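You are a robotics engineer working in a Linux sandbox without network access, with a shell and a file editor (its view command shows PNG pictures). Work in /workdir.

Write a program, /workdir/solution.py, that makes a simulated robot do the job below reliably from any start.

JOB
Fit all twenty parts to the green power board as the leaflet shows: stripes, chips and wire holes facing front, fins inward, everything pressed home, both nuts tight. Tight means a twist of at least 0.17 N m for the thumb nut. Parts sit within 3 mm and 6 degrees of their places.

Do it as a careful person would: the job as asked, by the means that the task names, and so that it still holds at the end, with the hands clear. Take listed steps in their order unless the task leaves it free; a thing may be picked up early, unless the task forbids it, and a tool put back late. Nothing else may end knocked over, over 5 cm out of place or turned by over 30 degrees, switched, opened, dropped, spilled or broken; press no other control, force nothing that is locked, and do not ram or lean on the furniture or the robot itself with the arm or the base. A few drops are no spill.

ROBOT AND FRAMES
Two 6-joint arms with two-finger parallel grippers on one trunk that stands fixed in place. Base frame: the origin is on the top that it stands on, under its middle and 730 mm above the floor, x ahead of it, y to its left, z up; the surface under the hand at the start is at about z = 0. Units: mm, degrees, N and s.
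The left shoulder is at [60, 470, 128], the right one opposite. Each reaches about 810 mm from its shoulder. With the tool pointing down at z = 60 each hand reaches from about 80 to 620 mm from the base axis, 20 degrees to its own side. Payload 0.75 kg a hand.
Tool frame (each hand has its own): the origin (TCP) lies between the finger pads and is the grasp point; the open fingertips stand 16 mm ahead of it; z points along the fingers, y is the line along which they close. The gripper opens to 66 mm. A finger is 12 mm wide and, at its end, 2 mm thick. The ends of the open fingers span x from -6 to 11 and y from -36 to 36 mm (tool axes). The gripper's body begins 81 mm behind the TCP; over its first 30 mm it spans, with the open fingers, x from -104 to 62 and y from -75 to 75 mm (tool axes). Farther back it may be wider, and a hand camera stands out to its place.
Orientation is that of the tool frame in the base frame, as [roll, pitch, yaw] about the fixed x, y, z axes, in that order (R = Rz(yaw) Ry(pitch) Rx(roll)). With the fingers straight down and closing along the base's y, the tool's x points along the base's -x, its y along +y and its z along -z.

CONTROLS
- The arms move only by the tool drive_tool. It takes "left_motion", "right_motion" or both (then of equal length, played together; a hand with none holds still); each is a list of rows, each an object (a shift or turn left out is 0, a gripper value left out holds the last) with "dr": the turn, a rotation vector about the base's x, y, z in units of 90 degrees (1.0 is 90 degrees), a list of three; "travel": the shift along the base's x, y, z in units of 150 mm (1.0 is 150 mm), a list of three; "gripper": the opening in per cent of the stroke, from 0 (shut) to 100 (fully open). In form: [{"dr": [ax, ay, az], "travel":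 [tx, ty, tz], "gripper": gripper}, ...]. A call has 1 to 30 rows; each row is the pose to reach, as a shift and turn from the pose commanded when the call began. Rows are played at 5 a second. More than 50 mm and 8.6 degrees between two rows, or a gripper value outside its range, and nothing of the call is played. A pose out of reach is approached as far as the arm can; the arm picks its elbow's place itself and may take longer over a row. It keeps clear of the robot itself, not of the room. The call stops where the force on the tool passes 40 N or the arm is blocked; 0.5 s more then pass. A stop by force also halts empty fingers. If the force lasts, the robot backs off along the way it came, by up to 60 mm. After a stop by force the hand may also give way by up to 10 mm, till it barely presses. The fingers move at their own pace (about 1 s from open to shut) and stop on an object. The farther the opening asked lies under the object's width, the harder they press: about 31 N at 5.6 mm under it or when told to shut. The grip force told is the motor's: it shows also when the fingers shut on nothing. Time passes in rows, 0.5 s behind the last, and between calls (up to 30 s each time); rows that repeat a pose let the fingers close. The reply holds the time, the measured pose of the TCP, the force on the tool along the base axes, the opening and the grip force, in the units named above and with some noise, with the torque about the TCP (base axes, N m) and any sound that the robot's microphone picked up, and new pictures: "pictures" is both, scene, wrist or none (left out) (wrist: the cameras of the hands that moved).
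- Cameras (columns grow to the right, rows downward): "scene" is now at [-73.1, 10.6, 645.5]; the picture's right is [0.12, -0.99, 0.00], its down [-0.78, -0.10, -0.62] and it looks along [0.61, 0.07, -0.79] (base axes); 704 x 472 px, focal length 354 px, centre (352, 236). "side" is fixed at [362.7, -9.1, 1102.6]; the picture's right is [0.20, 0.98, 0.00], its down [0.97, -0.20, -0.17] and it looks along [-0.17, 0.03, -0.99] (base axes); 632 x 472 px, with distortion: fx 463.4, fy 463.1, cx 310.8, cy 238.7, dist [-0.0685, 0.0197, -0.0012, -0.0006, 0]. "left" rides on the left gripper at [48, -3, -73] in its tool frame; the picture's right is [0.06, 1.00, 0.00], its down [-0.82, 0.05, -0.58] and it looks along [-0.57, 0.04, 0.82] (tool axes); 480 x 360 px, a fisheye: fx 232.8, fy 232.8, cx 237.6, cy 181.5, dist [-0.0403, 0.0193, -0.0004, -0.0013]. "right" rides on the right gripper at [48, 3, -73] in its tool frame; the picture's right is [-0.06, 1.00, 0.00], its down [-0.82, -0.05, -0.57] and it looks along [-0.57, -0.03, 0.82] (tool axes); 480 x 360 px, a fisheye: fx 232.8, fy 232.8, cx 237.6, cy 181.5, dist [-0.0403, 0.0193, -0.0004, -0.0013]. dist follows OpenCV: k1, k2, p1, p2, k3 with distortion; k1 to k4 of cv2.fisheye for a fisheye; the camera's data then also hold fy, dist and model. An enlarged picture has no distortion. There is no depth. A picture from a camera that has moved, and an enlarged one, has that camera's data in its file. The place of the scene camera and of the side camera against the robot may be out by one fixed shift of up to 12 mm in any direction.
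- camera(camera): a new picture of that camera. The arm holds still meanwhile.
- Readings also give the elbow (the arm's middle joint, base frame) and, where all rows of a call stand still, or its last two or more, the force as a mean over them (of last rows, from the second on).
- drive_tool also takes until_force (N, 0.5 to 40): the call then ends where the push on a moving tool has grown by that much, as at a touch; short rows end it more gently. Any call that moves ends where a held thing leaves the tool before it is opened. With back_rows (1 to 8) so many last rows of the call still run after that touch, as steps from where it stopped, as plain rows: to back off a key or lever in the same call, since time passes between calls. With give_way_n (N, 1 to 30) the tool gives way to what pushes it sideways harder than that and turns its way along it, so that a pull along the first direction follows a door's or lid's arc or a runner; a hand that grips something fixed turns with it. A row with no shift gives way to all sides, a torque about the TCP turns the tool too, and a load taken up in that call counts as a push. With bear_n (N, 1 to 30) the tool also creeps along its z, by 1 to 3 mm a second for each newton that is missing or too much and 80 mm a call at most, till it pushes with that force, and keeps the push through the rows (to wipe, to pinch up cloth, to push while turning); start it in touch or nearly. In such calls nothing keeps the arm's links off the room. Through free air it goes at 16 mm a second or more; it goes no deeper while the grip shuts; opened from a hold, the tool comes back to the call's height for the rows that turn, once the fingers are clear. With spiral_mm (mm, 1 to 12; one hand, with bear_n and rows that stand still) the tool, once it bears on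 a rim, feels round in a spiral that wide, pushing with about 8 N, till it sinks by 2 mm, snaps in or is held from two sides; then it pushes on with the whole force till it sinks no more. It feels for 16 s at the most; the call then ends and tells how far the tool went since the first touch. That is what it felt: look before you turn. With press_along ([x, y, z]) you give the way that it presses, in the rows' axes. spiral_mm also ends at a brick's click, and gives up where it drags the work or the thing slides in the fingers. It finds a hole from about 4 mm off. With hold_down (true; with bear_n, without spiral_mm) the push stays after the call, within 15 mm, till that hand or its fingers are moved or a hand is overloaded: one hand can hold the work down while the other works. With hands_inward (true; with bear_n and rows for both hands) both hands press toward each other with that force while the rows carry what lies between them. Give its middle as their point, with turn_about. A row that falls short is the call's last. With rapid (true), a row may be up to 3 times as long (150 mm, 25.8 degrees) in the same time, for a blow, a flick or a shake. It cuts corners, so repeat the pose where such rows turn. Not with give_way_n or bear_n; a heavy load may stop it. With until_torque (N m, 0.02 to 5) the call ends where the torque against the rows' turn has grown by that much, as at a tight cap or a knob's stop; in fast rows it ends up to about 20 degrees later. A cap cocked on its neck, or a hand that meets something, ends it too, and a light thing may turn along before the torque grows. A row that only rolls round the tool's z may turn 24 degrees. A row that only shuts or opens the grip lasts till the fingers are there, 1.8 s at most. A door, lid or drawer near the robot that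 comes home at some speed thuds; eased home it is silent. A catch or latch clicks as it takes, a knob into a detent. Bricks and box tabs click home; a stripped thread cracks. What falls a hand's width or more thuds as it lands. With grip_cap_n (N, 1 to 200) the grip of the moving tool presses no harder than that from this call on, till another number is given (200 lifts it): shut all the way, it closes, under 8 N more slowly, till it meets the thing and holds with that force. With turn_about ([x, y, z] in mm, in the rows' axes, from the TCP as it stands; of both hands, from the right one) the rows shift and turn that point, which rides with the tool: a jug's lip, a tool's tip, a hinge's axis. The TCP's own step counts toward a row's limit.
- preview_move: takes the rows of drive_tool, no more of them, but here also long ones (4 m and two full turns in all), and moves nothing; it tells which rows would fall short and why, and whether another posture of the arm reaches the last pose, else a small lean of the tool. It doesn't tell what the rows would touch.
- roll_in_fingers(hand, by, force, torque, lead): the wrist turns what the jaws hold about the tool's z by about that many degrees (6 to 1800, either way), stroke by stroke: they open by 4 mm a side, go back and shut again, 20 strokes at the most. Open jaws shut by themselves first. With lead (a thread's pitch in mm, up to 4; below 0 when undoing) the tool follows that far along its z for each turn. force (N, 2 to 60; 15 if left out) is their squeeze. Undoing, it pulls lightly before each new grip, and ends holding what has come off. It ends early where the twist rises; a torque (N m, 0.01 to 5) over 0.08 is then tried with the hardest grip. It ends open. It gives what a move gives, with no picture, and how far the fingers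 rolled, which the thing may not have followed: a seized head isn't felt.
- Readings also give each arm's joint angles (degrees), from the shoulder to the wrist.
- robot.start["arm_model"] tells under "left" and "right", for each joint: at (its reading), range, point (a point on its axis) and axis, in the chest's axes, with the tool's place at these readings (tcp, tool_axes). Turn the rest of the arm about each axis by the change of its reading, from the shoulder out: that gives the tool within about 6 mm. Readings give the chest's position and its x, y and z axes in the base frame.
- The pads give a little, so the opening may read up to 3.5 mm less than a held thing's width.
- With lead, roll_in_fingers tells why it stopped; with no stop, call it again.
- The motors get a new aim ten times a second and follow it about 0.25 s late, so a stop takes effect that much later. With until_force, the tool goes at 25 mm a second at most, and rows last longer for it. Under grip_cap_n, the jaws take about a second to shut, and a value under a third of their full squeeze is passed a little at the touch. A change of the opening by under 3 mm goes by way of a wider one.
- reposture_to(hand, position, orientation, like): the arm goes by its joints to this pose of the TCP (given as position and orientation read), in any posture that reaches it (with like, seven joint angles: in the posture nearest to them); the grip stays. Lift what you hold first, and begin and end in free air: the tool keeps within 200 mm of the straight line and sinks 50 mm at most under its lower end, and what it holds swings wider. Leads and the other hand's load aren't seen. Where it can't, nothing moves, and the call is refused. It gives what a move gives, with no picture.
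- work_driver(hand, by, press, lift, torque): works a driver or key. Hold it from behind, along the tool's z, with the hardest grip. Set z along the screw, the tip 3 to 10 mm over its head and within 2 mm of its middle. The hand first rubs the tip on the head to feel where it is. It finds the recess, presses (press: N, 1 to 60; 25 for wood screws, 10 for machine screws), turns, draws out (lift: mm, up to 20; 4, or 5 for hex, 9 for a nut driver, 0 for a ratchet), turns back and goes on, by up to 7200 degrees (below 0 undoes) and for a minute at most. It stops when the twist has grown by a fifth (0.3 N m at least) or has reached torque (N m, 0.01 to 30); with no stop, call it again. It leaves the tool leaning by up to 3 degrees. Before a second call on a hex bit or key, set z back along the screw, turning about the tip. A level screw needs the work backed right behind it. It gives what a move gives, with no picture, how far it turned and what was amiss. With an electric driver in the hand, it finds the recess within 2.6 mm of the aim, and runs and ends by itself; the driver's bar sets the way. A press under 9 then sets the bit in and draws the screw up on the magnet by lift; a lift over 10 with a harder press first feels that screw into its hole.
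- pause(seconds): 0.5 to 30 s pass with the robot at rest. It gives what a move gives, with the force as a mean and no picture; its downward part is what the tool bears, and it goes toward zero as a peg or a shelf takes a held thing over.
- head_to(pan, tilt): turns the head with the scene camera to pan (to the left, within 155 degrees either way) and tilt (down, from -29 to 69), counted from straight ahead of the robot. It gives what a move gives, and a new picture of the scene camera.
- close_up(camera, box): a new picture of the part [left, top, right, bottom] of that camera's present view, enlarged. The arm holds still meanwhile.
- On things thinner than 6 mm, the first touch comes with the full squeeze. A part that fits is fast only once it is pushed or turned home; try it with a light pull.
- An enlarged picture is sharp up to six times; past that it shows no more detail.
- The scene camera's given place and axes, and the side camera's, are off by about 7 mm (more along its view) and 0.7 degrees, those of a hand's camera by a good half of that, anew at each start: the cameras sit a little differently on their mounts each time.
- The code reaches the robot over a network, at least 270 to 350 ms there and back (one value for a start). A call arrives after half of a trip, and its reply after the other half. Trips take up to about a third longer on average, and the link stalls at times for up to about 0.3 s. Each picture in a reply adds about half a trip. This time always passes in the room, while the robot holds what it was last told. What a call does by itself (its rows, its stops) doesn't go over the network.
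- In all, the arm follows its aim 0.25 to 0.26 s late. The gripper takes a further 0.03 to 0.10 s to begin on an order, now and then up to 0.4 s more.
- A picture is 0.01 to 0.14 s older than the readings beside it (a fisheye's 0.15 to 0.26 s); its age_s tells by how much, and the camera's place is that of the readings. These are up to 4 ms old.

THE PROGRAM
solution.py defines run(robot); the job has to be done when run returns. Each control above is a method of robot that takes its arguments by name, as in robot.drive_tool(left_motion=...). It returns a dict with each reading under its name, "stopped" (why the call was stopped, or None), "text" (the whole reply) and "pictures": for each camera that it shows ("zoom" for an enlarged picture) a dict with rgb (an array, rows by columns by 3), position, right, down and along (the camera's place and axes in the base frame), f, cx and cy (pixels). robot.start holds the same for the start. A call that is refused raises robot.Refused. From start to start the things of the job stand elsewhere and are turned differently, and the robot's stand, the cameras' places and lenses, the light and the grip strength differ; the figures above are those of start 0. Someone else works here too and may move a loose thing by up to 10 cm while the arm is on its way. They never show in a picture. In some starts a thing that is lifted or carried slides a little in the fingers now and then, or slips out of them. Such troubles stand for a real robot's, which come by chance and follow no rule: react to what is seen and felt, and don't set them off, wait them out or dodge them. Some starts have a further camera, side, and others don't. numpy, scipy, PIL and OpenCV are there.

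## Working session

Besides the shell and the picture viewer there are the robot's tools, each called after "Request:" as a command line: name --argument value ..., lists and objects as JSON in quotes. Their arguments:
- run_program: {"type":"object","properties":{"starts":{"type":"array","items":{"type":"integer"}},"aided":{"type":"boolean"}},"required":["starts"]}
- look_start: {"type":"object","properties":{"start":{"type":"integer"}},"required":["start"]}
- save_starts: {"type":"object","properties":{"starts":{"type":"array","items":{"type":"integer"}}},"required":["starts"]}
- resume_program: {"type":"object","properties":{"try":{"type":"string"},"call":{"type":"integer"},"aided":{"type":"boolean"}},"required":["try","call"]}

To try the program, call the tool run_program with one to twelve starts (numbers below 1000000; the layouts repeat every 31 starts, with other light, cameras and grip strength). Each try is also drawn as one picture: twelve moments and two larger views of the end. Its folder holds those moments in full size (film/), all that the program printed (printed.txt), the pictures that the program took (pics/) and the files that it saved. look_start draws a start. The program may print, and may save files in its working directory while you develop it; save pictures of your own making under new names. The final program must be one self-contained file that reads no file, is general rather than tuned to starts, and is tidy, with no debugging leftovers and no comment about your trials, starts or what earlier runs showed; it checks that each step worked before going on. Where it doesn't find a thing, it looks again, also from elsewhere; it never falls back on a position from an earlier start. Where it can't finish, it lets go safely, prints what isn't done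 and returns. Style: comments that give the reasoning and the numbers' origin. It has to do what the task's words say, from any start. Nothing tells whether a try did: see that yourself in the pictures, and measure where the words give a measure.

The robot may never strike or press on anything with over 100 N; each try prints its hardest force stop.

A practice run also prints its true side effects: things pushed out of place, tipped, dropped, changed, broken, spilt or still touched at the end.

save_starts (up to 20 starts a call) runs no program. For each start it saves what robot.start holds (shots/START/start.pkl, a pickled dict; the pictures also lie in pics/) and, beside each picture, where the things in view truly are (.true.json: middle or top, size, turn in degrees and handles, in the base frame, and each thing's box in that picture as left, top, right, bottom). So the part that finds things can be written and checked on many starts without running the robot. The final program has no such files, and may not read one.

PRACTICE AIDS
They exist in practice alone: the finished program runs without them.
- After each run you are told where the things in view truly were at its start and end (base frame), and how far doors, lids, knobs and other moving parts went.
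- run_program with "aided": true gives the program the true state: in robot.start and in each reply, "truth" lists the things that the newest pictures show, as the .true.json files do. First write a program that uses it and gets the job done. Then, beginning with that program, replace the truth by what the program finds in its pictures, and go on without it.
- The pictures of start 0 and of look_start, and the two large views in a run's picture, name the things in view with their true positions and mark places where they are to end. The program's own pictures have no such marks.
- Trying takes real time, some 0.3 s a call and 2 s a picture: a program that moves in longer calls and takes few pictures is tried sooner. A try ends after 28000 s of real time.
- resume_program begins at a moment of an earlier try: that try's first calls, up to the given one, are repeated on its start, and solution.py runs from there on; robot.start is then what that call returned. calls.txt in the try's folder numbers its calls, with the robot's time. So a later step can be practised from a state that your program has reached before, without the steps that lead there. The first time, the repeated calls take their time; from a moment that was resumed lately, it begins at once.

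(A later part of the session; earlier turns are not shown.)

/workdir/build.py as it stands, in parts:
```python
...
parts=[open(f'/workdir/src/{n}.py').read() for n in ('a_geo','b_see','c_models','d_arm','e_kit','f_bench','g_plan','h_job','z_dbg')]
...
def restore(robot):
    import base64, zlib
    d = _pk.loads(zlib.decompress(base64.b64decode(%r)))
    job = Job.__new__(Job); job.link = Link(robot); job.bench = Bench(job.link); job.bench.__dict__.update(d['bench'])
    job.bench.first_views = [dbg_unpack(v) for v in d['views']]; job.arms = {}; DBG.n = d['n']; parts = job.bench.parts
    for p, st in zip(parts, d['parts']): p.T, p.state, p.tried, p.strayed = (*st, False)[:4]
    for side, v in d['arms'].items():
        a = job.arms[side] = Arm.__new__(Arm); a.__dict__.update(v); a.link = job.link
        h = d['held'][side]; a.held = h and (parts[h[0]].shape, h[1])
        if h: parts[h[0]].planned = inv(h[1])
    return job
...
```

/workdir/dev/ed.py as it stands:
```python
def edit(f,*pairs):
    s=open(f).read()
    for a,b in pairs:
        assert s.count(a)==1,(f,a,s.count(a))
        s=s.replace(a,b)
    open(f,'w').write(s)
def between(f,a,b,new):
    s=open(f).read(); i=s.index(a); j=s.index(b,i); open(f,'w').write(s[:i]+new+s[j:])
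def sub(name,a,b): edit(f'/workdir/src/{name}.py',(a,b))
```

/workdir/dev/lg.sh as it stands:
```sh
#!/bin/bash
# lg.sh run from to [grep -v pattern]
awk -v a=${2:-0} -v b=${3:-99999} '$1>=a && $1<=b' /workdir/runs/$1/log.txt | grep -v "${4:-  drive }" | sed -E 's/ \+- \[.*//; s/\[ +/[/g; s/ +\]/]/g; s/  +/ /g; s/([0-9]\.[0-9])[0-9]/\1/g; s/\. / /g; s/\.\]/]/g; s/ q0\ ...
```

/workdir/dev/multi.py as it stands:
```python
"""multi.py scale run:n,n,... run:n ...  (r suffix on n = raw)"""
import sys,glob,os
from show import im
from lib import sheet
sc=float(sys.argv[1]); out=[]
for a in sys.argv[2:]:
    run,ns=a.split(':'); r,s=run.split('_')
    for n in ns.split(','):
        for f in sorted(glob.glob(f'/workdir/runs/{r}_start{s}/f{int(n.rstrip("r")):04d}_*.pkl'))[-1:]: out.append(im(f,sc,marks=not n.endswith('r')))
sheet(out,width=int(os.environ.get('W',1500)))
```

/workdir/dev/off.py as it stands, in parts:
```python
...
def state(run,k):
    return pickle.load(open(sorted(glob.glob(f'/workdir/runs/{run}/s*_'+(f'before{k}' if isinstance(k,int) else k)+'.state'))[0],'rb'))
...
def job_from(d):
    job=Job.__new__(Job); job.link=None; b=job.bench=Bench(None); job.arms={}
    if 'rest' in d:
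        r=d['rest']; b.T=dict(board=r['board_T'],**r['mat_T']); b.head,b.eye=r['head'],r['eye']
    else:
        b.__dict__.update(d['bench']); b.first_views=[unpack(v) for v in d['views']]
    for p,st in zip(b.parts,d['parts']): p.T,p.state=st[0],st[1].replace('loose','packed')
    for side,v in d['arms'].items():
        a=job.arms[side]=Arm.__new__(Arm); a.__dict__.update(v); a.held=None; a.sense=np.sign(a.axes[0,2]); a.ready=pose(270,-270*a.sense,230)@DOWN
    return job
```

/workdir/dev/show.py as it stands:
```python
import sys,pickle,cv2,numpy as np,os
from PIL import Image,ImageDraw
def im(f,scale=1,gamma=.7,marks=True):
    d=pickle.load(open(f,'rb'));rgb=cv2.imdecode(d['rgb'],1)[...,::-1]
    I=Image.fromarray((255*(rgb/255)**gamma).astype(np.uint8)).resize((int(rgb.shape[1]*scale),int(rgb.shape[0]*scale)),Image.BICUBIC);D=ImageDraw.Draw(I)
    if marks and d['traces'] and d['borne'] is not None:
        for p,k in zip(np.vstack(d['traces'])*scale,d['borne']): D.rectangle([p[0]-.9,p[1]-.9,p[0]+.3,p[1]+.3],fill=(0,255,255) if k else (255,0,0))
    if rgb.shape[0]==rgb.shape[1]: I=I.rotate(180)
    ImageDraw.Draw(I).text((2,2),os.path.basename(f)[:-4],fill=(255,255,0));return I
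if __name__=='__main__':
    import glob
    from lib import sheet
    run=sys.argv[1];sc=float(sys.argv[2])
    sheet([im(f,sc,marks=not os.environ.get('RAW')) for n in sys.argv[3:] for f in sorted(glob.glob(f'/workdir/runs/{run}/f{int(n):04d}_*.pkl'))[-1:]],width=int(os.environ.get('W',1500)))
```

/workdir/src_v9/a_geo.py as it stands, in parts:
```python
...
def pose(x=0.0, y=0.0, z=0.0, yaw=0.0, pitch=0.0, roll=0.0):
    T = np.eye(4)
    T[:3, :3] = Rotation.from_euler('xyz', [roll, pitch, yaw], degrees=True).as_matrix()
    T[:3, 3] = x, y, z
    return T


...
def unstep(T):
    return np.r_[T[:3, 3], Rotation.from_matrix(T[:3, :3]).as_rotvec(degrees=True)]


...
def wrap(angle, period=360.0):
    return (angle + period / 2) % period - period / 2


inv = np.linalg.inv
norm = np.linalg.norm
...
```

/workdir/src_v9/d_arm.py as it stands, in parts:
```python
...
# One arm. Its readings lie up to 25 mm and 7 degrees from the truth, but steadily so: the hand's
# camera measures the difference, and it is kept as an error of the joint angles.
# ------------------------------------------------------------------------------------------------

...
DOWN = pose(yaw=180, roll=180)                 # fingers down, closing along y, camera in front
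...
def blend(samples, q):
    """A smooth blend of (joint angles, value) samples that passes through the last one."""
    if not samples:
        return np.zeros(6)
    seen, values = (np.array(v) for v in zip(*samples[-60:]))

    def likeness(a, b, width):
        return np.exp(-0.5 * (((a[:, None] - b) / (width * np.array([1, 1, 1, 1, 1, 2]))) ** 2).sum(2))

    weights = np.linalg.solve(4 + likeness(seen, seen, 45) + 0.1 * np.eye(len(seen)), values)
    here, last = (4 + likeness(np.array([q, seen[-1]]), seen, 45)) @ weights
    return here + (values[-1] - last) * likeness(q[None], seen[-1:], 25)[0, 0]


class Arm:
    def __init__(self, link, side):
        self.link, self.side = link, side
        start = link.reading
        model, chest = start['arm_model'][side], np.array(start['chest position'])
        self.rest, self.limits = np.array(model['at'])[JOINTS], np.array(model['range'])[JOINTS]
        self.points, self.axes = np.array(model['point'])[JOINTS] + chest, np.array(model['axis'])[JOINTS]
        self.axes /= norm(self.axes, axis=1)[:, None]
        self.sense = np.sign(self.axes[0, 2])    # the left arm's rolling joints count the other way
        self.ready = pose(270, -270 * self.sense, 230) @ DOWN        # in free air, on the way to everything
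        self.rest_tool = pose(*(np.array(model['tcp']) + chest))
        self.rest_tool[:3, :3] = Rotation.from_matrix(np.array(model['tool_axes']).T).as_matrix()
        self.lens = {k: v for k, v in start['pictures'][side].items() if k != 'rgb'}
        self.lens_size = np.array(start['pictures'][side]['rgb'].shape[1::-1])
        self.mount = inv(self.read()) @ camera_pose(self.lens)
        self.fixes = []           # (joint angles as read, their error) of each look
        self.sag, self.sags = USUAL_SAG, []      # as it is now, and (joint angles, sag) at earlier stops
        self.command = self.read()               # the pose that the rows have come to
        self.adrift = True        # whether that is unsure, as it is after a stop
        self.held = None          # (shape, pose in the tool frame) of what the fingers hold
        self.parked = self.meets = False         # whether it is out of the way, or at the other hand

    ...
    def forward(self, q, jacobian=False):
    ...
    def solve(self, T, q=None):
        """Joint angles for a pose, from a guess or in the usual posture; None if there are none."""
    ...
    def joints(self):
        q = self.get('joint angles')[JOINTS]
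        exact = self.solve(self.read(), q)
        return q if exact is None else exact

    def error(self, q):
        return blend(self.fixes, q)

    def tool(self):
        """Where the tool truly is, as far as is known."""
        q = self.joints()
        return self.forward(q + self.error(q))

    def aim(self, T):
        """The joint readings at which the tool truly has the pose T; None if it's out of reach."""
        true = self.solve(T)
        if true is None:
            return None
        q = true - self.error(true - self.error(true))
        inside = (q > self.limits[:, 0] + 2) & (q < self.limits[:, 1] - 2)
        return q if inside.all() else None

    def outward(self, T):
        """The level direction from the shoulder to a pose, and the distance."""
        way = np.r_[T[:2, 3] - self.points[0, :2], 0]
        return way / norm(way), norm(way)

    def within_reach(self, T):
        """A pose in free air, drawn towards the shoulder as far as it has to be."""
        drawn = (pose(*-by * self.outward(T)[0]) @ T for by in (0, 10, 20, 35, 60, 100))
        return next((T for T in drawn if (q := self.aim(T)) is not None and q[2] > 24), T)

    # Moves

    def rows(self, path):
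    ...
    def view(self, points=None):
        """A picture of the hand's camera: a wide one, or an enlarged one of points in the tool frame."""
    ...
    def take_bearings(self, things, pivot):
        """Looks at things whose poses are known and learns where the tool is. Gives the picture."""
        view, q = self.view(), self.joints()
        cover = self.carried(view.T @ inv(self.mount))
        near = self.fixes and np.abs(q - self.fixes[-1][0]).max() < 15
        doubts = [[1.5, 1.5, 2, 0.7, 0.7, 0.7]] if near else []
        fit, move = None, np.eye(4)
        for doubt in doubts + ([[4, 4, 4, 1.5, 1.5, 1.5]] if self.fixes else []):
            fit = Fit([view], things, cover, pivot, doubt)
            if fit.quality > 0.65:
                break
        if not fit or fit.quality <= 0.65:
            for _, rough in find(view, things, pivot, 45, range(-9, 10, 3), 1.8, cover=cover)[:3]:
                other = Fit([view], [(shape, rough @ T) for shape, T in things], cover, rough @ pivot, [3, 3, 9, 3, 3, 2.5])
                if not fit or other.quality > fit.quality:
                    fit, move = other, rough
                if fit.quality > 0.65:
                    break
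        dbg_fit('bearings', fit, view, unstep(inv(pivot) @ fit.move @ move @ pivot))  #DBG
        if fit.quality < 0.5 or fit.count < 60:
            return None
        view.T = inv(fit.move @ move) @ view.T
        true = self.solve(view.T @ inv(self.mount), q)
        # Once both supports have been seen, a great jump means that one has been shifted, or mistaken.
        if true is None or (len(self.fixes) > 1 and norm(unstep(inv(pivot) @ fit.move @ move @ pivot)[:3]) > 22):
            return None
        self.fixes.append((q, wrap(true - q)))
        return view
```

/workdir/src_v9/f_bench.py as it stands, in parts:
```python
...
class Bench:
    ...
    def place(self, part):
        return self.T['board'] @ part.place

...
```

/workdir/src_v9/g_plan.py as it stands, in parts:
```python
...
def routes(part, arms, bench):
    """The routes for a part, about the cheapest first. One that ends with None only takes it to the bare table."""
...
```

```bash
cd /workdir/dev; cat > e7.py <<'EOF'
from ed import *
sub('d_arm', '''# camera measures the difference, and it is kept as an error of the joint angles.
''', '''# camera measures the difference. It is kept as nine numbers: an error of each joint's angle, and
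# a shift of the whole arm, since the head's camera, which gives the world frame, sits out of place.
''')
sub('d_arm', '''    if not samples:
        return np.zeros(6)
    seen,''', '''    seen,''')
sub('d_arm', '''    def error(self, q):
        return blend(self.fixes, q)

    def tool(self):
        """Where the tool truly is, as far as is known."""
        q = self.joints()
        return self.forward(q + self.error(q))

    def aim(self, T):
        """The joint readings at which the tool truly has the pose T; None if it's out of reach."""
        true = self.solve(T)
        if true is None:
            return None
        q = true - self.error(true - self.error(true))
        inside''', '''    def error(self, q):
        return blend(self.fixes, q) if self.fixes else np.zeros(9)

    def least_error(self, q, T):
        """The least error that puts the tool at T for the readings q; 4 mm of shift count as much as a degree."""
        error, scale = np.zeros(9), np.r_[np.ones(6), 4, 4, 4]
        for _ in range(6):
            now, jacobian = self.forward(q + error[:6], True)
            jacobian = np.c_[jacobian, np.eye(6, 3)]
            miss = np.r_[T[:3, 3] - now[:3, 3] - error[6:], unstep(T @ inv(now))[3:]]
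            error = scale * (np.linalg.pinv(jacobian * scale) @ (miss + jacobian @ error))
        return error

    def tool(self):
        """Where the tool truly is, as far as is known."""
        q = self.joints()
        error = self.error(q)
        return pose(*error[6:]) @ self.forward(q + error[:6])

    def aim(self, T):
        """The joint readings at which the tool truly has the pose T; None if it's out of reach."""
        q = true = None
        for _ in range(3):          # the error depends a little on the answer
            error = self.error(q) if q is not None else self.fixes[-1][1] if self.fixes else np.zeros(9)
            true = self.solve(pose(*-error[6:]) @ T, true)
            if true is None:
                return None
            q = true - error[:6]
        inside''')
sub('d_arm', '''        view.T = inv(fit.move @ move) @ view.T
        true = self.solve(view.T @ inv(self.mount), q)
        # Once both supports have been seen, a great jump means that one has been shifted, or mistaken.
        if true is None or (len(self.fixes) > 1 and norm(unstep(inv(pivot) @ fit.move @ move @ pivot)[:3]) > 22):
            return None
        self.fixes.append((q, wrap(true - q)))
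''', '''        # Once both supports have been seen, a great jump means that one has been shifted, or mistaken.
        if len(self.fixes) > 1 and norm(unstep(inv(pivot) @ fit.move @ move @ pivot)[:3]) > 22:
            return None
        view.T = inv(fit.move @ move) @ view.T
        self.fixes.append((q, self.least_error(q, view.T @ inv(self.mount))))
''')
sub('d_arm', "        self.fixes = []           # (joint angles as read, their error) of each look", "        self.fixes = []           # (joint angles as read, error) of each look")
# old states hold six numbers
edit('/workdir/dev/off.py', ("a.ready=pose(270,-270*a.sense,230)@DOWN\n", "a.ready=pose(270,-270*a.sense,230)@DOWN\n        a.fixes=[(q,e if len(e)==9 else a.least_error(q,a.forward(q+e))) for q,e in a.fixes]\n"))
edit('/workdir/build.py', ("a.link = job.link\n", "a.link = job.link\n        a.fixes = [(q, e if len(e) == 9 else a.least_error(q, a.forward(q + e))) for q, e in a.fixes]\n"))
EOF
python e7.py; cat > t7.py <<'EOF'
from off import *
import time
job=job_from(state('040_start70',12)); a=job.arms['left']
for q,e in a.fixes[-3:]:
    ee=a.error(q); T=pose(*ee[6:])@a.forward(q+ee[:6]); print(q, e, np.abs(a.aim(T)-q).max())
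job=job_from(state('040_start62',12)); a=job.arms['left']
print(max(np.abs(a.aim(pose(*a.error(q)[6:])@a.forward(q+a.error(q)[:6]))-q).max() for q,e in a.fixes))
t=time.time(); p=job.bench.parts[12]; r=next(routes(p,job.arms.values(),job.bench)); print(time.time()-t, r[0].cost)
EOF
python t7.py; cd ..; W=190 dev/lg.sh 040_start64 33 48 zzz | grep -v "fit part"
```

```text
[ 49.1   35.97  59.24  -1.7   84.51 -38.6 ] [-0.46  1.23 -1.08  1.4   0.49 -3.11 14.15 -6.74  3.54] 1.5296256918873041e-06
[ 49.74  35.37  65.36  -2.82  76.14 -37.88] [-0.38  1.18 -1.25  1.16  0.62 -3.04 14.14 -7.05  3.38] 0.0003444689138945023
[ 49.7   34.41  64.32  -2.8   78.14 -37.92] [-0.41  1.21 -1.22  1.28  0.55 -3.06 14.12 -6.83  3.53] 5.478540288095246e-09
0.0003720526612873698
1.9905364513397217 0.2561844346059712
33 37s drive r 10 [226.5, -307.9, 170.4] F [3.6, 4.5, -0.6] o 66.0 0.0 
33 37s moved [-0.5 -0.3 1.8 0.3 0.1 0.2] sag [0 0.7 0.5 -0.1 -0.1 0.0] far
34 37s fit bearings q.8 651 [-8.8 0.5 6.9 0.2 0.3 0.5] [-8.8 0.5 6.9 0.2 0.3 0.5]
35 40s drive r 5 [178.8, -371.5, 129.0] F [4.4, 3.8, -0.4] o 44.0 0.0 
35 40s moved [-0.2 0.8 1.8 0.3 -0.3 0.1] sag [0 0.7 0.5 -0.1 -0.1 0.0] far
36 42s drive r 4 [179.3, -371.1, 78.7] F [0.6, -0.2, 3.6] o 44.0 0.0 
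36 42s moved [-0.8 1.1 2.6 0.3 -0.2 0.2] sag [0.0 0.4 0.4 -0 0.0 -0.0] 
37 42s fit bearings q.8 566 [-3.0 -0.4 0.4 0.8 -0.2 -0.0] [-3.0 -0.4 0.4 0.8 -0.2 -0.0]
38 44s drive r 5 [178.2, -372.8, 56.6] F [-0.4, 0.4, 3.2] o 44.0 0.2 right hand out of reach, approached as far as the arm can=row 5 (row 5: the arm would meet the robot's body; short by 8.0
39 46s repos r 0 {'hand': 'right', 'position': [181.2468114932272, -371.454208603706, 59.2133591403339], 'orientation': [177.2089661243278, -13.98566434481696, 173.0161665942438], 'like': [2
39 46s moved [-0.6 0.6 8.8 0.0 -0.4 -0.0] sag [0.1 0.1 0.1 -0.1 0.3 0.2] 
40 47s drive r 2 [178.6, -372.4, 56.2] F [-0.1, 0.4, 3.9] o 44.0 0.1 right hand out of reach, approached as far as the arm can=row 2 (row 2: the arm would meet the robot's body; short by 10.
41 48s repos r 0 {'hand': 'right', 'position': [180.342584980157, -371.31590811991, 56.8895935982711], 'orientation': [176.8087454801588, -14.21935727567818, 173.441087144182], 'like': [26.1
41 48s moved [-0.4 1.2 8.3 0.4 -0.4 0.2] sag [0.0 -0.1 -0.1 -0.1 0.3 0.2] 
42 49s drive r 2 [179.0, -372.4, 55.8] F [0.1, 0.1, 3.6] o 44.0 0.0 right hand out of reach, approached as far as the arm can=row 1 (row 1: the arm would meet the robot's body; short by 4.0 
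43 50s repos r 0 {'hand': 'right', 'position': [178.5202618889632, -372.2300159150966, 54.5197380893547], 'orientation': [177.0469068580678, -14.60964788855979, 173.31240129543], 'like': [26
43 50s moved [-0.1 1.6 7.8 0.5 -0.5 0.1] sag [0.0 -0.3 -0.4 -0.1 0.3 0.2] 
43 50s TROUBLE relay the hand met something
44 52s drive r 5 [176.3, -372.8, 124.7] F [1.9, -0.1, -4.5] o 44.0 0.0 
44 52s moved [-0.0 -1.1 -6.7 -0.6 0.7 -0.1] sag [0.0 -0 -0.1 -0.1 0 0.2] 
45 55s drive r 10 [338.1, -484.5, 282.2] F [-4.9, 0.2, -4.5] o 40.0 0.1 
45 55s moved [-0.3 1.0 0.9 -0.0 0.1 0.1] sag [0 0.7 0.4 -0.1 -0.1 0.0] far
47 55s fit search q.9 587 [-0.0 -0.0 -0.3 0.0 0.0 0.0] 
```

```bash
cd /workdir; W=150 dev/lg.sh 040_start65 425 492 | grep -vE "moved|fit (part|bear)"; echo; W=150 dev/lg.sh 040_start69 668 700 | grep -vE "moved|fit (bear)"
```

```text
425 641s repos r 0 {'hand': 'right', 'position': [204.0826359081573, -56.3481246742856, 270.857342818062], 'orientation': [121.7686178225912, -8.88200
426 641s fit meet q.8 119 [7.3 -5.9 5.1 -2.2 -1.7 -0.6] [0.8 -0.2 0.3 0.1 -1.1 -0.4 0.3]
429 644s fit meet q.7 201 [-1.3 -1.2 2.0 -0.5 0.8 0.3] [0.7 -0.0 -0.3 0.2 -0.0 0.6 -0.5]
431 646s fit meet q.7 209 [-0.8 1.2 -0.7 -0.2 0.4 -0.8] [0.6 1.0 1.6 -1.7 1.4 -1.0 0.8]
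433 650s shut [-0.0 -3.2 1.4 0.6 0.0 0.0] width 16 15.8
436 655s repos l 0 {'hand': 'left', 'position': [265.598275105849, 285.4156985742446, 235.9538981596493], 'orientation': [179.03791045144, -2.78086963
438 658s hold [-1.8 4.4 3.4 -0.3 9.3 0.3]
439 661s repos r 0 {'hand': 'right', 'position': [257.2795221629834, -259.1371944043525, 239.195977275872], 'orientation': [174.7484981129926, -2.3218
440 663s repos r 0 {'hand': 'right', 'position': [185.358141443107, -7.8219382865941, 248.5840434962777], 'orientation': [-133.0593664590074, 3.560263
441 663s hold [-0.3 5.5 -0.7 0.2 9.4 0.3]
443 668s repos l 0 {'hand': 'left', 'position': [214.7625621984358, 56.4308586014145, 264.671102619159], 'orientation': [-164.2786297675647, -43.50018
444 668s fit meet q.8 80 [-7.9 4.6 -2.4 2.5 2.1 0.6] [1 -0.0 -0.0 -0.0 -0.1 -0.1 0.2]
446 670s fit meet q.7 126 [-0.1 -1.1 -0.4 0.1 0.3 -0.6] [0.9 -0.0 -0 -0.0 -0.2 0.3 -0.2]
448 672s fit meet q.7 153 [0.2 -0.4 -0.5 0.7 -0.1 -0.3] [0.9 -0 -0 -0.0 -0.3 0.2 0.0]
450 675s shut [0.8 -0.3 1.3 0.0 0.2 0.1] width 23 21.1
453 681s repos r 0 {'hand': 'right', 'position': [257.2795221629834, -259.1371944043525, 239.195977275872], 'orientation': [174.7484981129926, -2.3218
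455 684s hold [-0.9 -0.0 -1.0 -0.1 -2.2 0.7]
456 687s repos l 0 {'hand': 'left', 'position': [265.598275105849, 285.4156985742446, 235.9538981596493], 'orientation': [179.03791045144, -2.78086963
459 690s hold [-1.0 -0.0 -0.7 0.7 -1.9 1.3]
462 692s hold [-1.0 -0.0 -0.8 1 -1.9 1.2]
464 696s sink [0.4 -0.2 10.2 -0.0 -0.2 -0.1] [5.6 -5.6 2.6]
465 697s sink [-0.0 0.3 3.2 -0.0 -0.1 0.1] [1.6 -2.6 3.6]
466 699s pressed 6 -2.51685648338281 [4.2 -4.0 3.5] 
468 700s SITS right thumb nut q.8 [-0.2 0.2 -2.0 -0.5 -1.3 -0.0]
471 709s twist -0.0 [] 141.843409281462 20.5 3.767354231124872
474 712s repos l 0 {'hand': 'left', 'position': [416.366151927645, 110.7977985510331, 104.7661339350843], 'orientation': [-176.389900757243, 2.9457871
477 718s RESULT right thumb nut q.3 [0.0 0.0 6.4 -0.7 -0.4 0.0]
477 718s TROUBLE right thumb nut the nut is not on its post
481 725s fit search q.9 598 [0.0 0.0 -0.2 0.0 0.0 -0] 
483 725s fit search q.9 617 [-0.0 0.0 -0.6 -0.0 -0.0 -0.0] 
490 725s SPOTS [[417.0, 93.0, 81.0], [415.0, 92.0, 80.0], [408.0, 572.0, 0.0], [412.0, 180.0, 38.0], [425.0, 180.0, 55.0], [418.0, 48.0, 27.0]]

669 1136s fit part q.8 336 [0.1 0.0 0.0 -0.0 0.2 -0.0] 
669 1136s hold [0.6 -0.0 0.3 0.3 1.0 -0.5]
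671 1140s sink [0.4 -0.4 3.6 -0.1 -0.1 0.3] [0.3 -4 5.5]
672 1141s sink [0.4 -0.3 3.5 -0.3 -0.1 0.2] [0.8 -4.2 17.9]
673 1143s pressed 12 2.72616283348694 [0.0 -3.5 26.5] 
674 1145s pressed 18 1.084988501194088 [0.5 -3.3 26.7] 
675 1147s pressed 25 -1.74042355017915 [1.1 -2.6 31.7] 
675 1147s RETRY
678 1149s fit part q.1 322 [-2.2 0.4 -0.7 0.0 3.2 0.1] 
678 1149s fit part q.3 362 [-1.6 0.1 -2.7 -0.4 10.5 -0.6] 
678 1149s fit part q.3 362 [-1.6 0.1 -2.7 -0.2 10.5 -0.5] 
678 1149s fit part q.4 270 [-14.1 0.8 3.7 3.5 -2.3 2.3] 
678 1149s TROUBLE striped capacitor 4 it is not seen in the fingers
688 1174s fit search q1.0 422 [-0.3 -0.2 0.2 0.0 0.0 -0.0] 
690 1174s fit search q.9 585 [-0.3 -0.4 -0.3 -0.0 -0.0 0.0] 
697 1174s SPOTS [[117.0, 120.0, 0.0], [236.0, 98.0, 67.0], [239.0, 16.0, 67.0], [237.0, 56.0, 67.0]]
```

```bash
cd /workdir; cat src/e_kit.py; W=170 dev/lg.sh 040_start65 466 477 zzz | grep -vE "fit (part|bear)"
```

```text
# ------------------------------------------------------------------------------------------------
# The twenty parts, in the leaflet's order
# ------------------------------------------------------------------------------------------------

def pinch(width, turn, z, x=0.0, y=0.0):
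    """A width between the fingers and where it is: the middle, with y the line along which they close."""
    return width, pose(x, y, z, turn)


def upright_pinch(width, z, y=0.0):
    """A pinch from the part's top to its bottom."""
    return width, pose(0, y, z, roll=90)


def grip_at(frame, lean):
    """The tool's pose for a pinch. Leaning towards its camera, the hand reaches farther."""
    return frame @ pose(pitch=-lean) @ DOWN @ inv(TIPS)


class Part:
    """One part and how it is handled.

    side     the side of its mat
    rest     its pose on its mat, as the kit is packed
    place    its pose on the board
    pinches  where it is held for fitting, the best first; low, since it can pivot between the fingers
    holds    where else it can be held, to pick it up as it lies or to hand it over
    twins    turns that leave it the same thing
    doubles  turns after which it only looks much the same
    travel   how far it goes down from the first touch to its place
    snaps    whether it is heard to snap in
    keyed    whether it only goes home the right way round
    binds    whether it tends to bind in its mat
    stop     how far over its place it comes to rest when pressed: a nut is screwed down the rest
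    """

    def __init__(self, name, solids, side, rest, place, pinches, holds, twins=(), doubles=(),
                 travel=6.0, snaps=False, keyed=False, binds=False, stop=0.0):
        self.name, self.shape, self.side, self.rest, self.place = name, Shape(solids), side, rest, place
        self.pinches, self.holds, self.twins, self.doubles = pinches, holds, [np.eye(4), *twins], doubles
        self.travel, self.snaps, self.keyed, self.binds, self.stop = travel, snaps, keyed, binds, stop
        self.top = self.shape.points[:, 2].max()
        # It is 'packed' in its mat, 'stray' elsewhere, 'lost', 'held', 'set' at its place or 'fitted'.
        self.state, self.T = 'packed', None
        self.tried = []           # the hand's poses at earlier picks
        self.strayed = False      # once it has, it may be taken for one of its doubles


def kit():
    half = [pose(yaw=180)]
    turns = [pose(yaw=a) for a in range(30, 360, 30)]

    def around(middle, **turn):
        return pose(z=middle) @ pose(**turn) @ pose(z=-middle)

    film = dict(pinches=[pinch(32, 0, 9), pinch(15, 90, 9), pinch(32, 0, 18), pinch(15, 90, 18)], twins=half,
                doubles=[around(12.5, roll=180)],
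                holds=[pinch(32, 0, z) for z in (8, 13, 18)] + [pinch(15, 90, 13, y=y) for y in (-9, 0, 9)])
    sink = dict(pinches=[pinch(24, 90, 24)], doubles=[around(21, **{turn: 180}) for turn in ('roll', 'pitch', 'yaw')],
                holds=[pinch(24, 90, 21, y=y) for y in (-40, 0, 40)] + [upright_pinch(41.6, 21, y) for y in (-36, -22, 0, 22, 36)])
    nut = dict(pinches=[pinch(23, turn, 6) for turn in (135, 90, 0, 45)], twins=turns, travel=11.5, stop=4.5,
               holds=[pinch(23, turn, 11) for turn in range(0, 180, 15)] + [upright_pinch(16, 8)])
    cap = dict(pinches=[pinch(30, turn, z) for z in (12, 30) for turn in (90, 60, 120, 30, 150, 0)],
               doubles=turns + [around(22.5, pitch=180) @ pose(yaw=a) for a in range(0, 360, 60)],
               holds=[pinch(30, turn, z) for z in (10, 22, 34) for turn in range(0, 180, 15)], travel=6.5, snaps=True)

    def card(length):
        # It is pinched on its chip; lying flat, it can only be taken by its edges.
        return dict(pinches=[pinch(5, 90, 20, x=-1.6)], doubles=half, travel=8, snaps=True, keyed=True, binds=True,
                    holds=[pinch(5, 90, 21, x=-1.6), upright_pinch(44, 14)] + [pinch(length, 0, z) for z in (9, 18, 27)])

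    caps = [(-95.3, 0, -11), (-31.4, 180, 31), (32.3, 90, 73), (96.1, 0, 115)]
    return [
        Part('relay', relay(), 'right', pose(-78, -81), pose(28, -109),
             [pinch(30, 0, 8), pinch(20, 90, 8), pinch(30, 0, 15), pinch(20, 90, 15)],
             [pinch(30, 0, z) for z in (7, 11, 15)] + [pinch(20, 90, 11, y=y) for y in (-8, 0, 8)],
             doubles=[around(11, pitch=a) @ pose(yaw=b) for a in (0, 90, 180, 270) for b in (0, 180)][1:], keyed=True),
        Part('small transformer', small_transformer(), 'right', pose(-12, -84.5), pose(-12, -16),
             [pinch(27, 0, 11), pinch(24, 90, 11), pinch(27, 0, 18)],
             [pinch(27, 0, 12), pinch(27, 0, 19), pinch(24, 90, 14)], half),
        Part('right film capacitor', film_capacitor(), 'left', pose(-37, 25.5), pose(-22, 42), **film),
        Part('left film capacitor', film_capacitor(), 'left', pose(-37, 94.6), pose(-22, 100), **film),
        Part('terminal block', terminal_block(), 'right', pose(-78, -4), pose(-80, -118, 10),
             [pinch(24, 0, 5), pinch(14, 90, 5), pinch(24, 0, 11)],
             [pinch(24, 0, z) for z in (5, 10)] + [pinch(14, 90, 8, y=y) for y in (-6, 0, 6)],
             doubles=half, travel=8, snaps=True, keyed=True),
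        Part('fuse', fuse(), 'right', pose(-78, 77, 12), pose(-82, -64, 9.2), [pinch(9.6, 90, -4)],
             [(10, pose(y=y, pitch=a) @ pose(yaw=90)) for y in (-13, 0, 13) for a in range(0, 180, 30)],
             [pose(pitch=a) @ pose(yaw=b) for a in range(0, 360, 10) for b in (0, 180)][1:], travel=7, snaps=True),
        Part('ring choke', choke(), 'right', pose(66, -52, yaw=-90), pose(74, -109), [pinch(18, 90, 10), pinch(36, 0, 20)],
             [(36, pose(z=22, roll=a)) for a in (-20, 0, 20)] + [upright_pinch(40, 20)]
             + [pinch(18, 90, z, y=y) for y, z in ((0, 10), (0, 34), (-12, 22), (12, 22))], half),
        Part('large transformer', large_transformer(), 'right', pose(66, 36), pose(62, -36), [pinch(41.5, 90, 21), pinch(54, 0, 24)],
             [pinch(41.5, 90, 24, y=y) for y in (-7, 0, 7)] + [pinch(54, 0, z) for z in (16, 24, 32)], half),
        Part('fan', fan(), 'left', pose(93, -71, yaw=-90), pose(50, 125), [pinch(50, 90, 24), pinch(15, 0, 28)],
             [pinch(50, 90, z) for z in (13, 25, 37)] + [pinch(15, 0, 25)] + [upright_pinch(50, 25)],
             [around(25, pitch=a) @ pose(yaw=b) for a in (0, 90, 180, 270) for b in (0, 180)][1:], travel=17.5),
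        Part('rear heat sink', heat_sink(), 'left', pose(21.2, 65.5), pose(74, 60), **sink),
        Part('front heat sink', heat_sink(), 'left', pose(21.2, -65.5), pose(26, 60, yaw=180), **sink),
        Part('clamp bar', clamp_bar(), 'left', pose(93, 50), pose(50, 60, 42), [pinch(40, 90, 2.5)],
             [pinch(40, 90, 4.5, y=y) for y in (-25, 0, 25)] + [upright_pinch(9, 4.5, y) for y in (-18, 0, 18)],
             [around(4.5, roll=a) @ pose(yaw=b) for a in (0, 180) for b in (0, 180)][1:], travel=20.5),
        Part('right thumb nut', thumb_nut(), 'left', pose(-37, -99), pose(50, 30, 51), **nut),
        Part('left thumb nut', thumb_nut(), 'left', pose(-37, -39), pose(50, 90, 51), **nut),
        *[Part(f'striped capacitor {k + 1}', striped_capacitor(), 'left', pose(-98, y, yaw=yaw), pose(-70, to), **cap)
          for k, (y, yaw, to) in enumerate(caps)],
        Part('red card', red_card(), 'right', pose(-14, -12.2, yaw=180), pose(-47, -94, 10), **card(39.6)),
        Part('blue card', blue_card(), 'right', pose(-10.4, 72.2), pose(-14, -100, 10), **card(51.6)),
    ]
466 699s drive l 4 [415.3, 108.8, 93.6] F [4.9, -4.8, 3.9] o 20.8 21.8 
466 699s pressed 6 -2.51685648338281 [4.2 -4.0 3.5] 
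467 700s drive l 3 [415.4, 108.7, 93.2] F [4.1, -4.0, 2.1] o 20.8 22.0 
468 700s SITS right thumb nut q.8 [-0.2 0.2 -2.0 -0.5 -1.3 -0.0]
469 703s drive l 7 [415.6, 108.7, 91.1] F [0.2, -0.5, 7.3] o 20.8 22.4 
470 707s drive l 8 {'until_torque': 0.1} [413.0, 109.2, 91.2] F [0.1, 0.5, 1.1] o 20.5 22.3 stopped in row 8 (left hand): the torque grew by the amount asked; the command
471 709s drive l 2 [413.0, 109.3, 91.3] F [-2.1, 2.5, 0.1] o 20.5 22.0 
471 709s twist -0.0 [] 141.843409281462 20.5 3.767354231124872
472 710s drive l 1 {'until_torque': 0.1} [413.1, 109.5, 91.3] F [-0.6, 1.8, 1.4] o 20.5 21.6 
473 711s drive l 3 [415.3, 112.3, 91.6] F [-2.3, 3.1, -0.6] o 35.6 0.0 
474 712s repos l 0 {'hand': 'left', 'position': [416.366151927645, 110.7977985510331, 104.7661339350843], 'orientation': [-176.389900757243, 2.945787135671404, -15.759810
475 714s drive l 3 [415.7, 110.0, 98.0] F [8.0, -8.8, 0.1] o 35.6 0.0 
475 714s moved [0.3 -0.7 -3.2 -0.3 -0.2 -0.0] sag [-0.0 1.5 0.1 0.0 0.1 -0.1] 
476 718s drive l 16 [415.0, 109.8, 98.5] F [6.9, -6.6, -0.1] o 35.6 0.0 
477 718s RESULT right thumb nut q.3 [0.0 0.0 6.4 -0.7 -0.4 0.0]
477 718s TROUBLE right thumb nut the nut is not on its post
```

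```bash
cd /workdir; W=150 dev/lg.sh 040_start71 590 655 | grep -vE "moved|fit (part|bear)|repos"; echo; W=150 dev/lg.sh 040_start71 1085 1200 | grep -vE "moved|fit (bear|part|search)|repos"
```

```text
592 915s hold [0.8 0.0 -5.2 0.0 -2.2 0.4]
596 921s hold [0.7 0.0 -4.9 0.1 -2.0 0.1]
600 925s hold [0.7 0.1 -5.3 -0.4 -6.2 0.1]
602 929s sink [0.2 0.0 8.8 0.0 0.0 0.0] [0 0.5 2.3]
603 930s sink [0.7 -0.4 4.0 -0.1 -0.0 0.0] [3.6 -3.7 2.8]
604 932s pressed 6 -0.997216235783341 [1.6 -0.9 5.4] 
606 934s SITS left thumb nut q.8 [-0.1 0.1 0.4 0.2 -1.2 -0.0]
609 940s twist -0.0 [] 78.1551056039042 20.3 4.14926610034436
614 948s RESULT left thumb nut q.4 [0.2 0.2 4.1 -0.2 -0.6 0.1]
614 948s TROUBLE left thumb nut the nut is not on its post
618 955s fit search q.9 587 [-0.0 -0.0 -0.4 0.0 0.0 -0.0] 
620 955s fit search q.9 592 [-0.0 0.0 -0.0 0.0 -0.0 -0] 
627 955s SPOTS [[411.0, 107.0, 81.0], [409.0, 106.0, 83.0], [413.0, 135.0, 41.0], [380.0, -89.0, 31.0], [413.0, 4.0, 43.0], [434.0, 135.0, 43.0]]
633 955s fit guess q1.0 64 [-0 0 -0 0 0 -0] [np.float64(0.946153846153847)]
636 971s doubles [0.9] [0]
636 971s likeliest [0] [0] 0 0.0 0.0
636 971s fit found q.9 68 [-0 0 0 0 -0 -0] [0.9 132.5 1 411.3 108.2 80.3 0.0 0.0 -1]
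639 980s doubles [0.8] [0]
639 980s likeliest [0] [0] 0 0.0 0.0
639 980s fit found q.7 84 [-0.0 0.0 -0 -0 -0.0 0] [0.8 192.9 1 412.3 108.7 77.2 0.0 0.0 -1]
639 980s FOUND left thumb nut stray [412.6 108.2 85.1 4.8 -177.9 -5.3]
639 980s GRIP left thumb nut [('right', 13.9, 23, [-1, -1, 8, 58, -140, 16]), ('left', 5.0, 23, [0, 0, 6, 0, 0, -45])]
651 1024s TROUBLE left thumb nut the fingers did not get down to it

1088 1697s sink [0.1 -1.6 7.7 -0.1 -0.1 0.0] [1.9 1.6 3]
1089 1699s sink [-0.0 -0.8 4.2 -0.0 0.0 -0.0] [1.3 0.2 6]
1090 1700s sink [0.0 -0.2 3.9 0.0 0.0 -0.0] [0.1 0.3 7.1]
1091 1702s pressed 12 2.634580410072132 [4.5 10.2 18.7] 
1092 1704s pressed 18 1.605131781435358 [5.7 12.4 23.7] 
1093 1706s pressed 25 0.530513459301707 [5.2 12.1 23.6] 
1093 1706s RETRY
1096 1708s hold [-1.8 -0.6 1.1 0.5 -3.3 1.0]
1101 1712s hold [-1.8 -0.9 0.9 1.9 -3.3 1.0]
1106 1720s sink [-1.8 -0.6 7.4 -0.1 0.3 0.1] [0.2 1 3.6]
1107 1721s sink [-1.3 -1.5 1.3 -0.4 0.1 0.1] [1.2 1.1 2.9]
1108 1722s sink [-1.9 -2.4 -0.1 -0.5 0.2 0.1] [0.6 -0.9 2.7]
1109 1724s pressed 12 -1.371383032771638 [6.2 10.6 15.7] 
1110 1726s pressed 18 -1.511008903454623 [6.7 11.6 20.6] 
1111 1728s pressed 25 -2.380095246055555 [8.3 15.7 26.0] 
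1111 1728s RETRY
1114 1730s hold [-1.6 -1.0 0.8 2.0 -1.5 1.3]
1118 1733s hold [-1.8 -0.9 1.2 1.7 -1.0 1.2]
1120 1737s sink [-0.7 -0.0 7.0 -0.1 -0.0 0.0] [1.7 1.3 2.8]
1121 1738s sink [-1.5 0.3 1.3 -0.1 0.1 -0.0] [0.9 1.4 2.7]
1122 1740s sink [-1.0 0.0 -0.5 -0.2 0.1 0.0] [0.5 0 3.2]
1123 1742s pressed 12 -3.097697605239284 [0.8 2.9 12.1] 
1124 1743s pressed 18 -3.23840725807158 [3.7 7.2 17.4] 
1125 1745s pressed 25 -3.65820181599227 [5.4 11.2 22.7] 
1125 1745s RETRY
1126 1747s TROUBLE red card it would not go in
1144 1764s SPOTS [[194.0, -201.0, 0.0], [331.0, 76.0, 22.0], [313.0, 120.0, 22.0], [425.0, 25.0, 22.0], [428.0, -84.0, 42.0]]
1149 1764s fit guess q.7 161 [-0 -0 -0.0 0.0 0 0.0] [np.float64(0.765853658536586)]
1152 1779s doubles [0.9 0.7] [0]
1152 1779s likeliest [0] [0] 0 0.0 0.0
1152 1779s fit found q.9 192 [0.0 0.0 -0.0 0.0 0 -0.0] [0.9 804.4 1 193.4 -198.4 0.6 0.9 -0.2 0.1]
1152 1779s FOUND red card stray [198.6 -185.2 5.5 38.9 -77.0 65.8]
1152 1779s GRIP red card [('right', 9.3, 39.6, [0, 0, 18, 0, 90, 0]), ('left', 5.2, 5, [-2, 0, 20, -12, -12, -89])]
1157 1796s doubles [0.7 0.6] [0, 1]
1157 1796s likeliest [14.4 127.3] [0 -7.0] 0 0.0 0.0
1163 1803s shut [-0.3 0.1 -0.5 -3.2 0.0 -0.2] width 39.6 0.0
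1164 1805s TROUBLE red card the fingers did not get it
1177 1810s SPOTS [[156.0, -187.0, 0.0], [331.0, 76.0, 22.0], [313.0, 120.0, 22.0], [423.0, 25.0, 22.0], [428.0, -84.0, 42.0]]
1182 1810s fit guess q.8 176 [-0 0.0 0 0.0 -0.0 -0.0] [np.float64(0.774683544303798)]
1185 1826s doubles [0.9 0.7] [0]
1185 1826s likeliest [0] [0] 0 0.0 0.0
1185 1826s fit found q.9 191 [0.0 0.0 -0.0 -0 -0 -0] [0.9 840.3 1 157.1 -182.9 0.5 0.9 -0.2 0.1]
1185 1826s FOUND red card stray [162.9 -170 5.1 38.2 -77.8 62.2]
1185 1826s GRIP red card [('right', 9.4, 39.6, [0, 0, 18, 0, 90, 0]), ('left', 5.2, 5, [-2, 0, 20, -12, -12, -89])]
1190 1843s doubles [0.7 0.6] [0]
1190 1843s likeliest [0] [0] 0 0.0 0.0
1196 1851s shut [-0.4 -1.7 -1.2 -2.6 -0.3 -0.2] width 39.6 0.0
1197 1852s TROUBLE red card the fingers did not get it
```

```bash
cd /workdir; W=170 dev/lg.sh 040_start71 1060 1100 | grep -vE "repos"; grep -E "FOUND|GRIP.*nut|doubles|likeliest" runs/040_start65/log.txt | head -20 | cut -c1-200;  grep -E "FOUND.*nut|GRIP.*nut" runs/040_start71/log.txt | cut -c1-220; cd dev; python multi.py 0.8 040_71:1082,1086,1096,1101,1114,1118 040_65:459,477
```

```text
1060 1661s moved [-0.8 -1.2 -2.7 0.2 0.3 -0.0] sag [0.1 -0.0 0.7 -0.2 0.0 0.2] 
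1062 1668s moved [1.6 -0.4 3.2 -0.0 -0.3 -0.2] sag [0.0 1.2 0.4 -0.0 -0.1 0.0] far
1063 1669s moved [0.9 -0.7 3.2 -0.3 -0.2 0.2] sag [0.0 1.1 0.2 -0 0.1 -0.1] 
1064 1669s fit bearings q.9 555 [-1.5 0.3 2 0.1 0.5 -0.2] [-1.5 0.3 2 0.1 0.5 -0.2]
1065 1669s fit part q.8 156 [-0.3 0.0 0.4 -1.2 -0.0 0.1] 
1065 1669s hold [-0.9 0.0 0.9 -1.2 0.1 0.1]
1066 1672s moved [1.7 -1.7 2.2 0.0 -0.1 -0.2] sag [0.0 0.9 0.4 -0.0 0.2 0.0] 
1067 1673s moved [0.3 -0.5 -0.9 -0.1 -0.2 -0.2] sag [0.0 0.9 0.4 -0.0 0.3 0.2] 
1068 1673s fit bearings q.9 548 [-0.4 -0.4 -0.9 0.0 -0.0 0.0] [-0.4 -0.4 -0.9 0.0 -0.0 0.0]
1069 1673s fit part q.7 156 [-0.0 0.0 0.1 -0.1 -0.1 -0.0] 
1069 1673s hold [-1 0.0 1.0 -1.4 -0.0 0.0]
1070 1675s moved [-2.0 0.8 3.5 0.0 0.2 -0.1] sag [0.0 0.9 0.1 -0.0 0.3 0.3] 
1071 1676s moved [-0.0 0.4 1.2 -0.0 -0.1 0.1] sag [0.0 1.0 -0.0 -0.0 0.3 0.2] 
1072 1678s moved [1.6 -0.7 0.3 -0.1 -0.4 -0.2] sag [0.0 1.0 -0.0 -0.0 0.3 0.2] 
1072 1678s sink [-0.8 -1.8 6.5 -0.4 0.1 -0.2] [0.9 0.6 7.1]
1073 1679s moved [-1.0 -0.5 4.4 -0.0 0.5 -0.4] sag [0.0 1.0 -0.0 -0.0 0.3 0.2] 
1073 1679s sink [-0.3 1.3 4.0 0.5 0.0 -0.4] [4.3 6.6 11.7]
1074 1681s pressed 12 1.59113486022033 [6 11.9 21.8] 
1075 1683s pressed 18 1.258397274342985 [2.8 7.9 24.4] 
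1076 1684s pressed 25 0.714923159169544 [2.8 8.3 28.2] 
1076 1684s RETRY
1077 1687s moved [2.6 0.3 -5.1 -0.6 -0.8 -0.2] sag [0.0 1.0 -0.0 -0.0 0.3 0.2] 
1078 1687s fit bearings q.9 549 [0.1 0.0 0.0 -0.0 0.0 0.0] [0.1 0.0 0.0 -0.0 0.0 0.0]
1079 1687s fit part q.7 154 [-0.0 0.4 -1.6 -2.6 -0.4 0.2] 
1079 1687s hold [-1.0 0.5 -0.6 -4.0 -0.4 0.3]
1080 1689s moved [1.6 -1.7 -1.0 -0.1 -0.2 -0.3] sag [0.1 0.9 0.2 -0.0 0.2 0.4] 
1081 1690s moved [0.4 -0.5 -0.7 -0.2 -0.2 0.0] sag [0.1 1.0 0.1 -0.0 0.3 0.3] 
1082 1690s fit bearings q.9 571 [-0.0 0.2 0.0 -0.0 -0.1 -0] [-0.0 0.2 0.0 -0.0 -0.1 -0]
1083 1690s fit part q.6 161 [0.6 -0.5 -0.7 2.4 -1.3 -0.2] 
1083 1690s fit part q.7 152 [0.2 -0.6 -0.3 2.5 -4.1 -0.2] 
1083 1690s hold [-0.8 -0.0 -0.9 -1.5 -4.5 -0.1]
1084 1692s moved [0.8 -0.7 -1.6 -0.4 -0.5 -0.0] sag [0.1 1.2 0.0 -0.0 0.3 0.3] 
1085 1693s moved [1.6 -1.1 -1.8 -0.3 -0.4 0.0] sag [0.1 1.2 0.0 -0.0 0.3 0.3] 
1086 1695s moved [0.9 -1.0 -1.0 -0.3 -0.2 0.0] sag [0.1 1.3 0.1 -0.0 0.3 0.3] 
1087 1696s moved [0.4 -0.0 0.8 -0.1 -0.0 0.0] sag [0.1 1.2 0.1 -0 0.3 0.3] 
1088 1697s moved [1.4 -0.0 2 0.1 -0.1 0.0] sag [0.1 1.2 0.1 -0 0.3 0.3] 
1088 1697s sink [0.1 -1.6 7.7 -0.1 -0.1 0.0] [1.9 1.6 3]
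1089 1699s moved [0.5 -0.1 3.6 -0.0 -0.0 -0.0] sag [0.1 1.2 0.1 -0 0.3 0.3] 
1089 1699s sink [-0.0 -0.8 4.2 -0.0 0.0 -0.0] [1.3 0.2 6]
1090 1700s moved [-0.1 -0.0 4.9 -0.0 0.0 -0.0] sag [0.1 1.2 0.1 -0 0.3 0.3] 
1090 1700s sink [0.0 -0.2 3.9 0.0 0.0 -0.0] [0.1 0.3 7.1]
1091 1702s pressed 12 2.634580410072132 [4.5 10.2 18.7] 
1092 1704s pressed 18 1.605131781435358 [5.7 12.4 23.7] 
1093 1706s pressed 25 0.530513459301707 [5.2 12.1 23.6] 
1093 1706s RETRY
1094 1708s moved [2.3 0.4 -1.1 -0.0 -0.6 -0.1] sag [0.1 1.2 0.1 -0 0.3 0.3] 
1095 1708s fit bearings q.9 543 [-0.4 -0.3 -0.2 -0.0 0.2 -0.0] [-0.4 -0.3 -0.2 -0.0 0.2 -0.0]
1096 1708s fit part q.8 166 [-1.0 -0.5 2.1 2.0 1.2 1.2] 
1096 1708s hold [-1.8 -0.6 1.1 0.5 -3.3 1.0]
1097 1710s moved [2.5 -0.6 2.4 -0.0 -0.1 -0.3] sag [0.0 1.0 0.3 -0.0 0.3 0.4] 
1098 1711s moved [1.8 -0.3 0.0 -0.0 -0.2 -0.0] sag [0.0 0.9 0.4 -0.0 0.3 0.4] 
1099 1712s moved [-0.6 1.0 -0.0 0.0 -0.1 -0.0] sag [0.0 1.0 0.2 -0.0 0.3 0.4] 
1100 1712s fit bearings q.9 548 [0.0 0.4 0.3 0.0 -0.0 -0.0] [0.0 0.4 0.3 0.0 -0.0 -0.0]
384 567s GRIP right thumb nut [('left', 0.0, 23, [0, 0, 6, 0, 0, -45])]
409 596s   doubles [0.94] [0]
409 596s   likeliest [0.] [0.] 0 0.0 0.0
409 596s FOUND right thumb nut stray [386.49 337.66  36.79  -1.63 177.58  -0.86]
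409 596s GRIP right thumb nut [('left', 0.6, 23, [0, 0, 13, 160, -66, 21]), ('right', 7.6, 16, [1, -1, 8, -85, -35, 35]), ('left', 9.4, 23, [0, 0, 6, 0, 0, -45])]
499 743s   doubles [0.92] [0]
499 743s   likeliest [0.] [0.] 0 0.0 0.0
502 752s   doubles [1.] [0]
502 752s   likeliest [0.] [0.] 0 0.0 0.0
502 752s FOUND right thumb nut stray [ 419.1    93.02   84.98   -1.35 -178.72   -6.4 ]
502 752s GRIP right thumb nut [('right', 12.2, 23, [-1, -1, 8, 151, 63, -41]), ('left', 5.0, 23, [0, 0, 6, 0, 0, -45])]
629 987s GRIP left thumb nut [('left', 0.0, 23, [0, 0, 6, 0, 0, -45])]
405 599s GRIP right thumb nut [('left', 0.7, 23, [0, 0, 6, 0, 0, -45])]
516 779s GRIP left thumb nut [('left', 0.0, 23, [0, 0, 6, 0, 0, -45])]
545 820s FOUND left thumb nut stray [ 356.76  271.98   35.12    1.76 -179.61   -0.31]
545 820s GRIP left thumb nut [('left', 0.7, 23, [0, 0, 13, 160, -66, 21]), ('right', 7.6, 16, [1, -1, 8, -85, -35, 35]), ('left', 9.4, 23, [0, 0, 6, 0, 0, -45])]
639 980s FOUND left thumb nut stray [ 412.65  108.24   85.16    4.85 -177.97   -5.34]
639 980s GRIP left thumb nut [('right', 13.9, 23, [-1, -1, 8, 58, -140, 16]), ('left', 5.0, 23, [0, 0, 6, 0, 0, -45])]
677 1064s FOUND left thumb nut stray [ 412.4   108.18   85.09    4.19 -179.86   -5.54]
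677 1064s GRIP left thumb nut [('right', 13.7, 23, [-1, -1, 8, 151, 63, -41]), ('left', 5.0, 23, [0, 0, 6, 0, 0, -45])]
```

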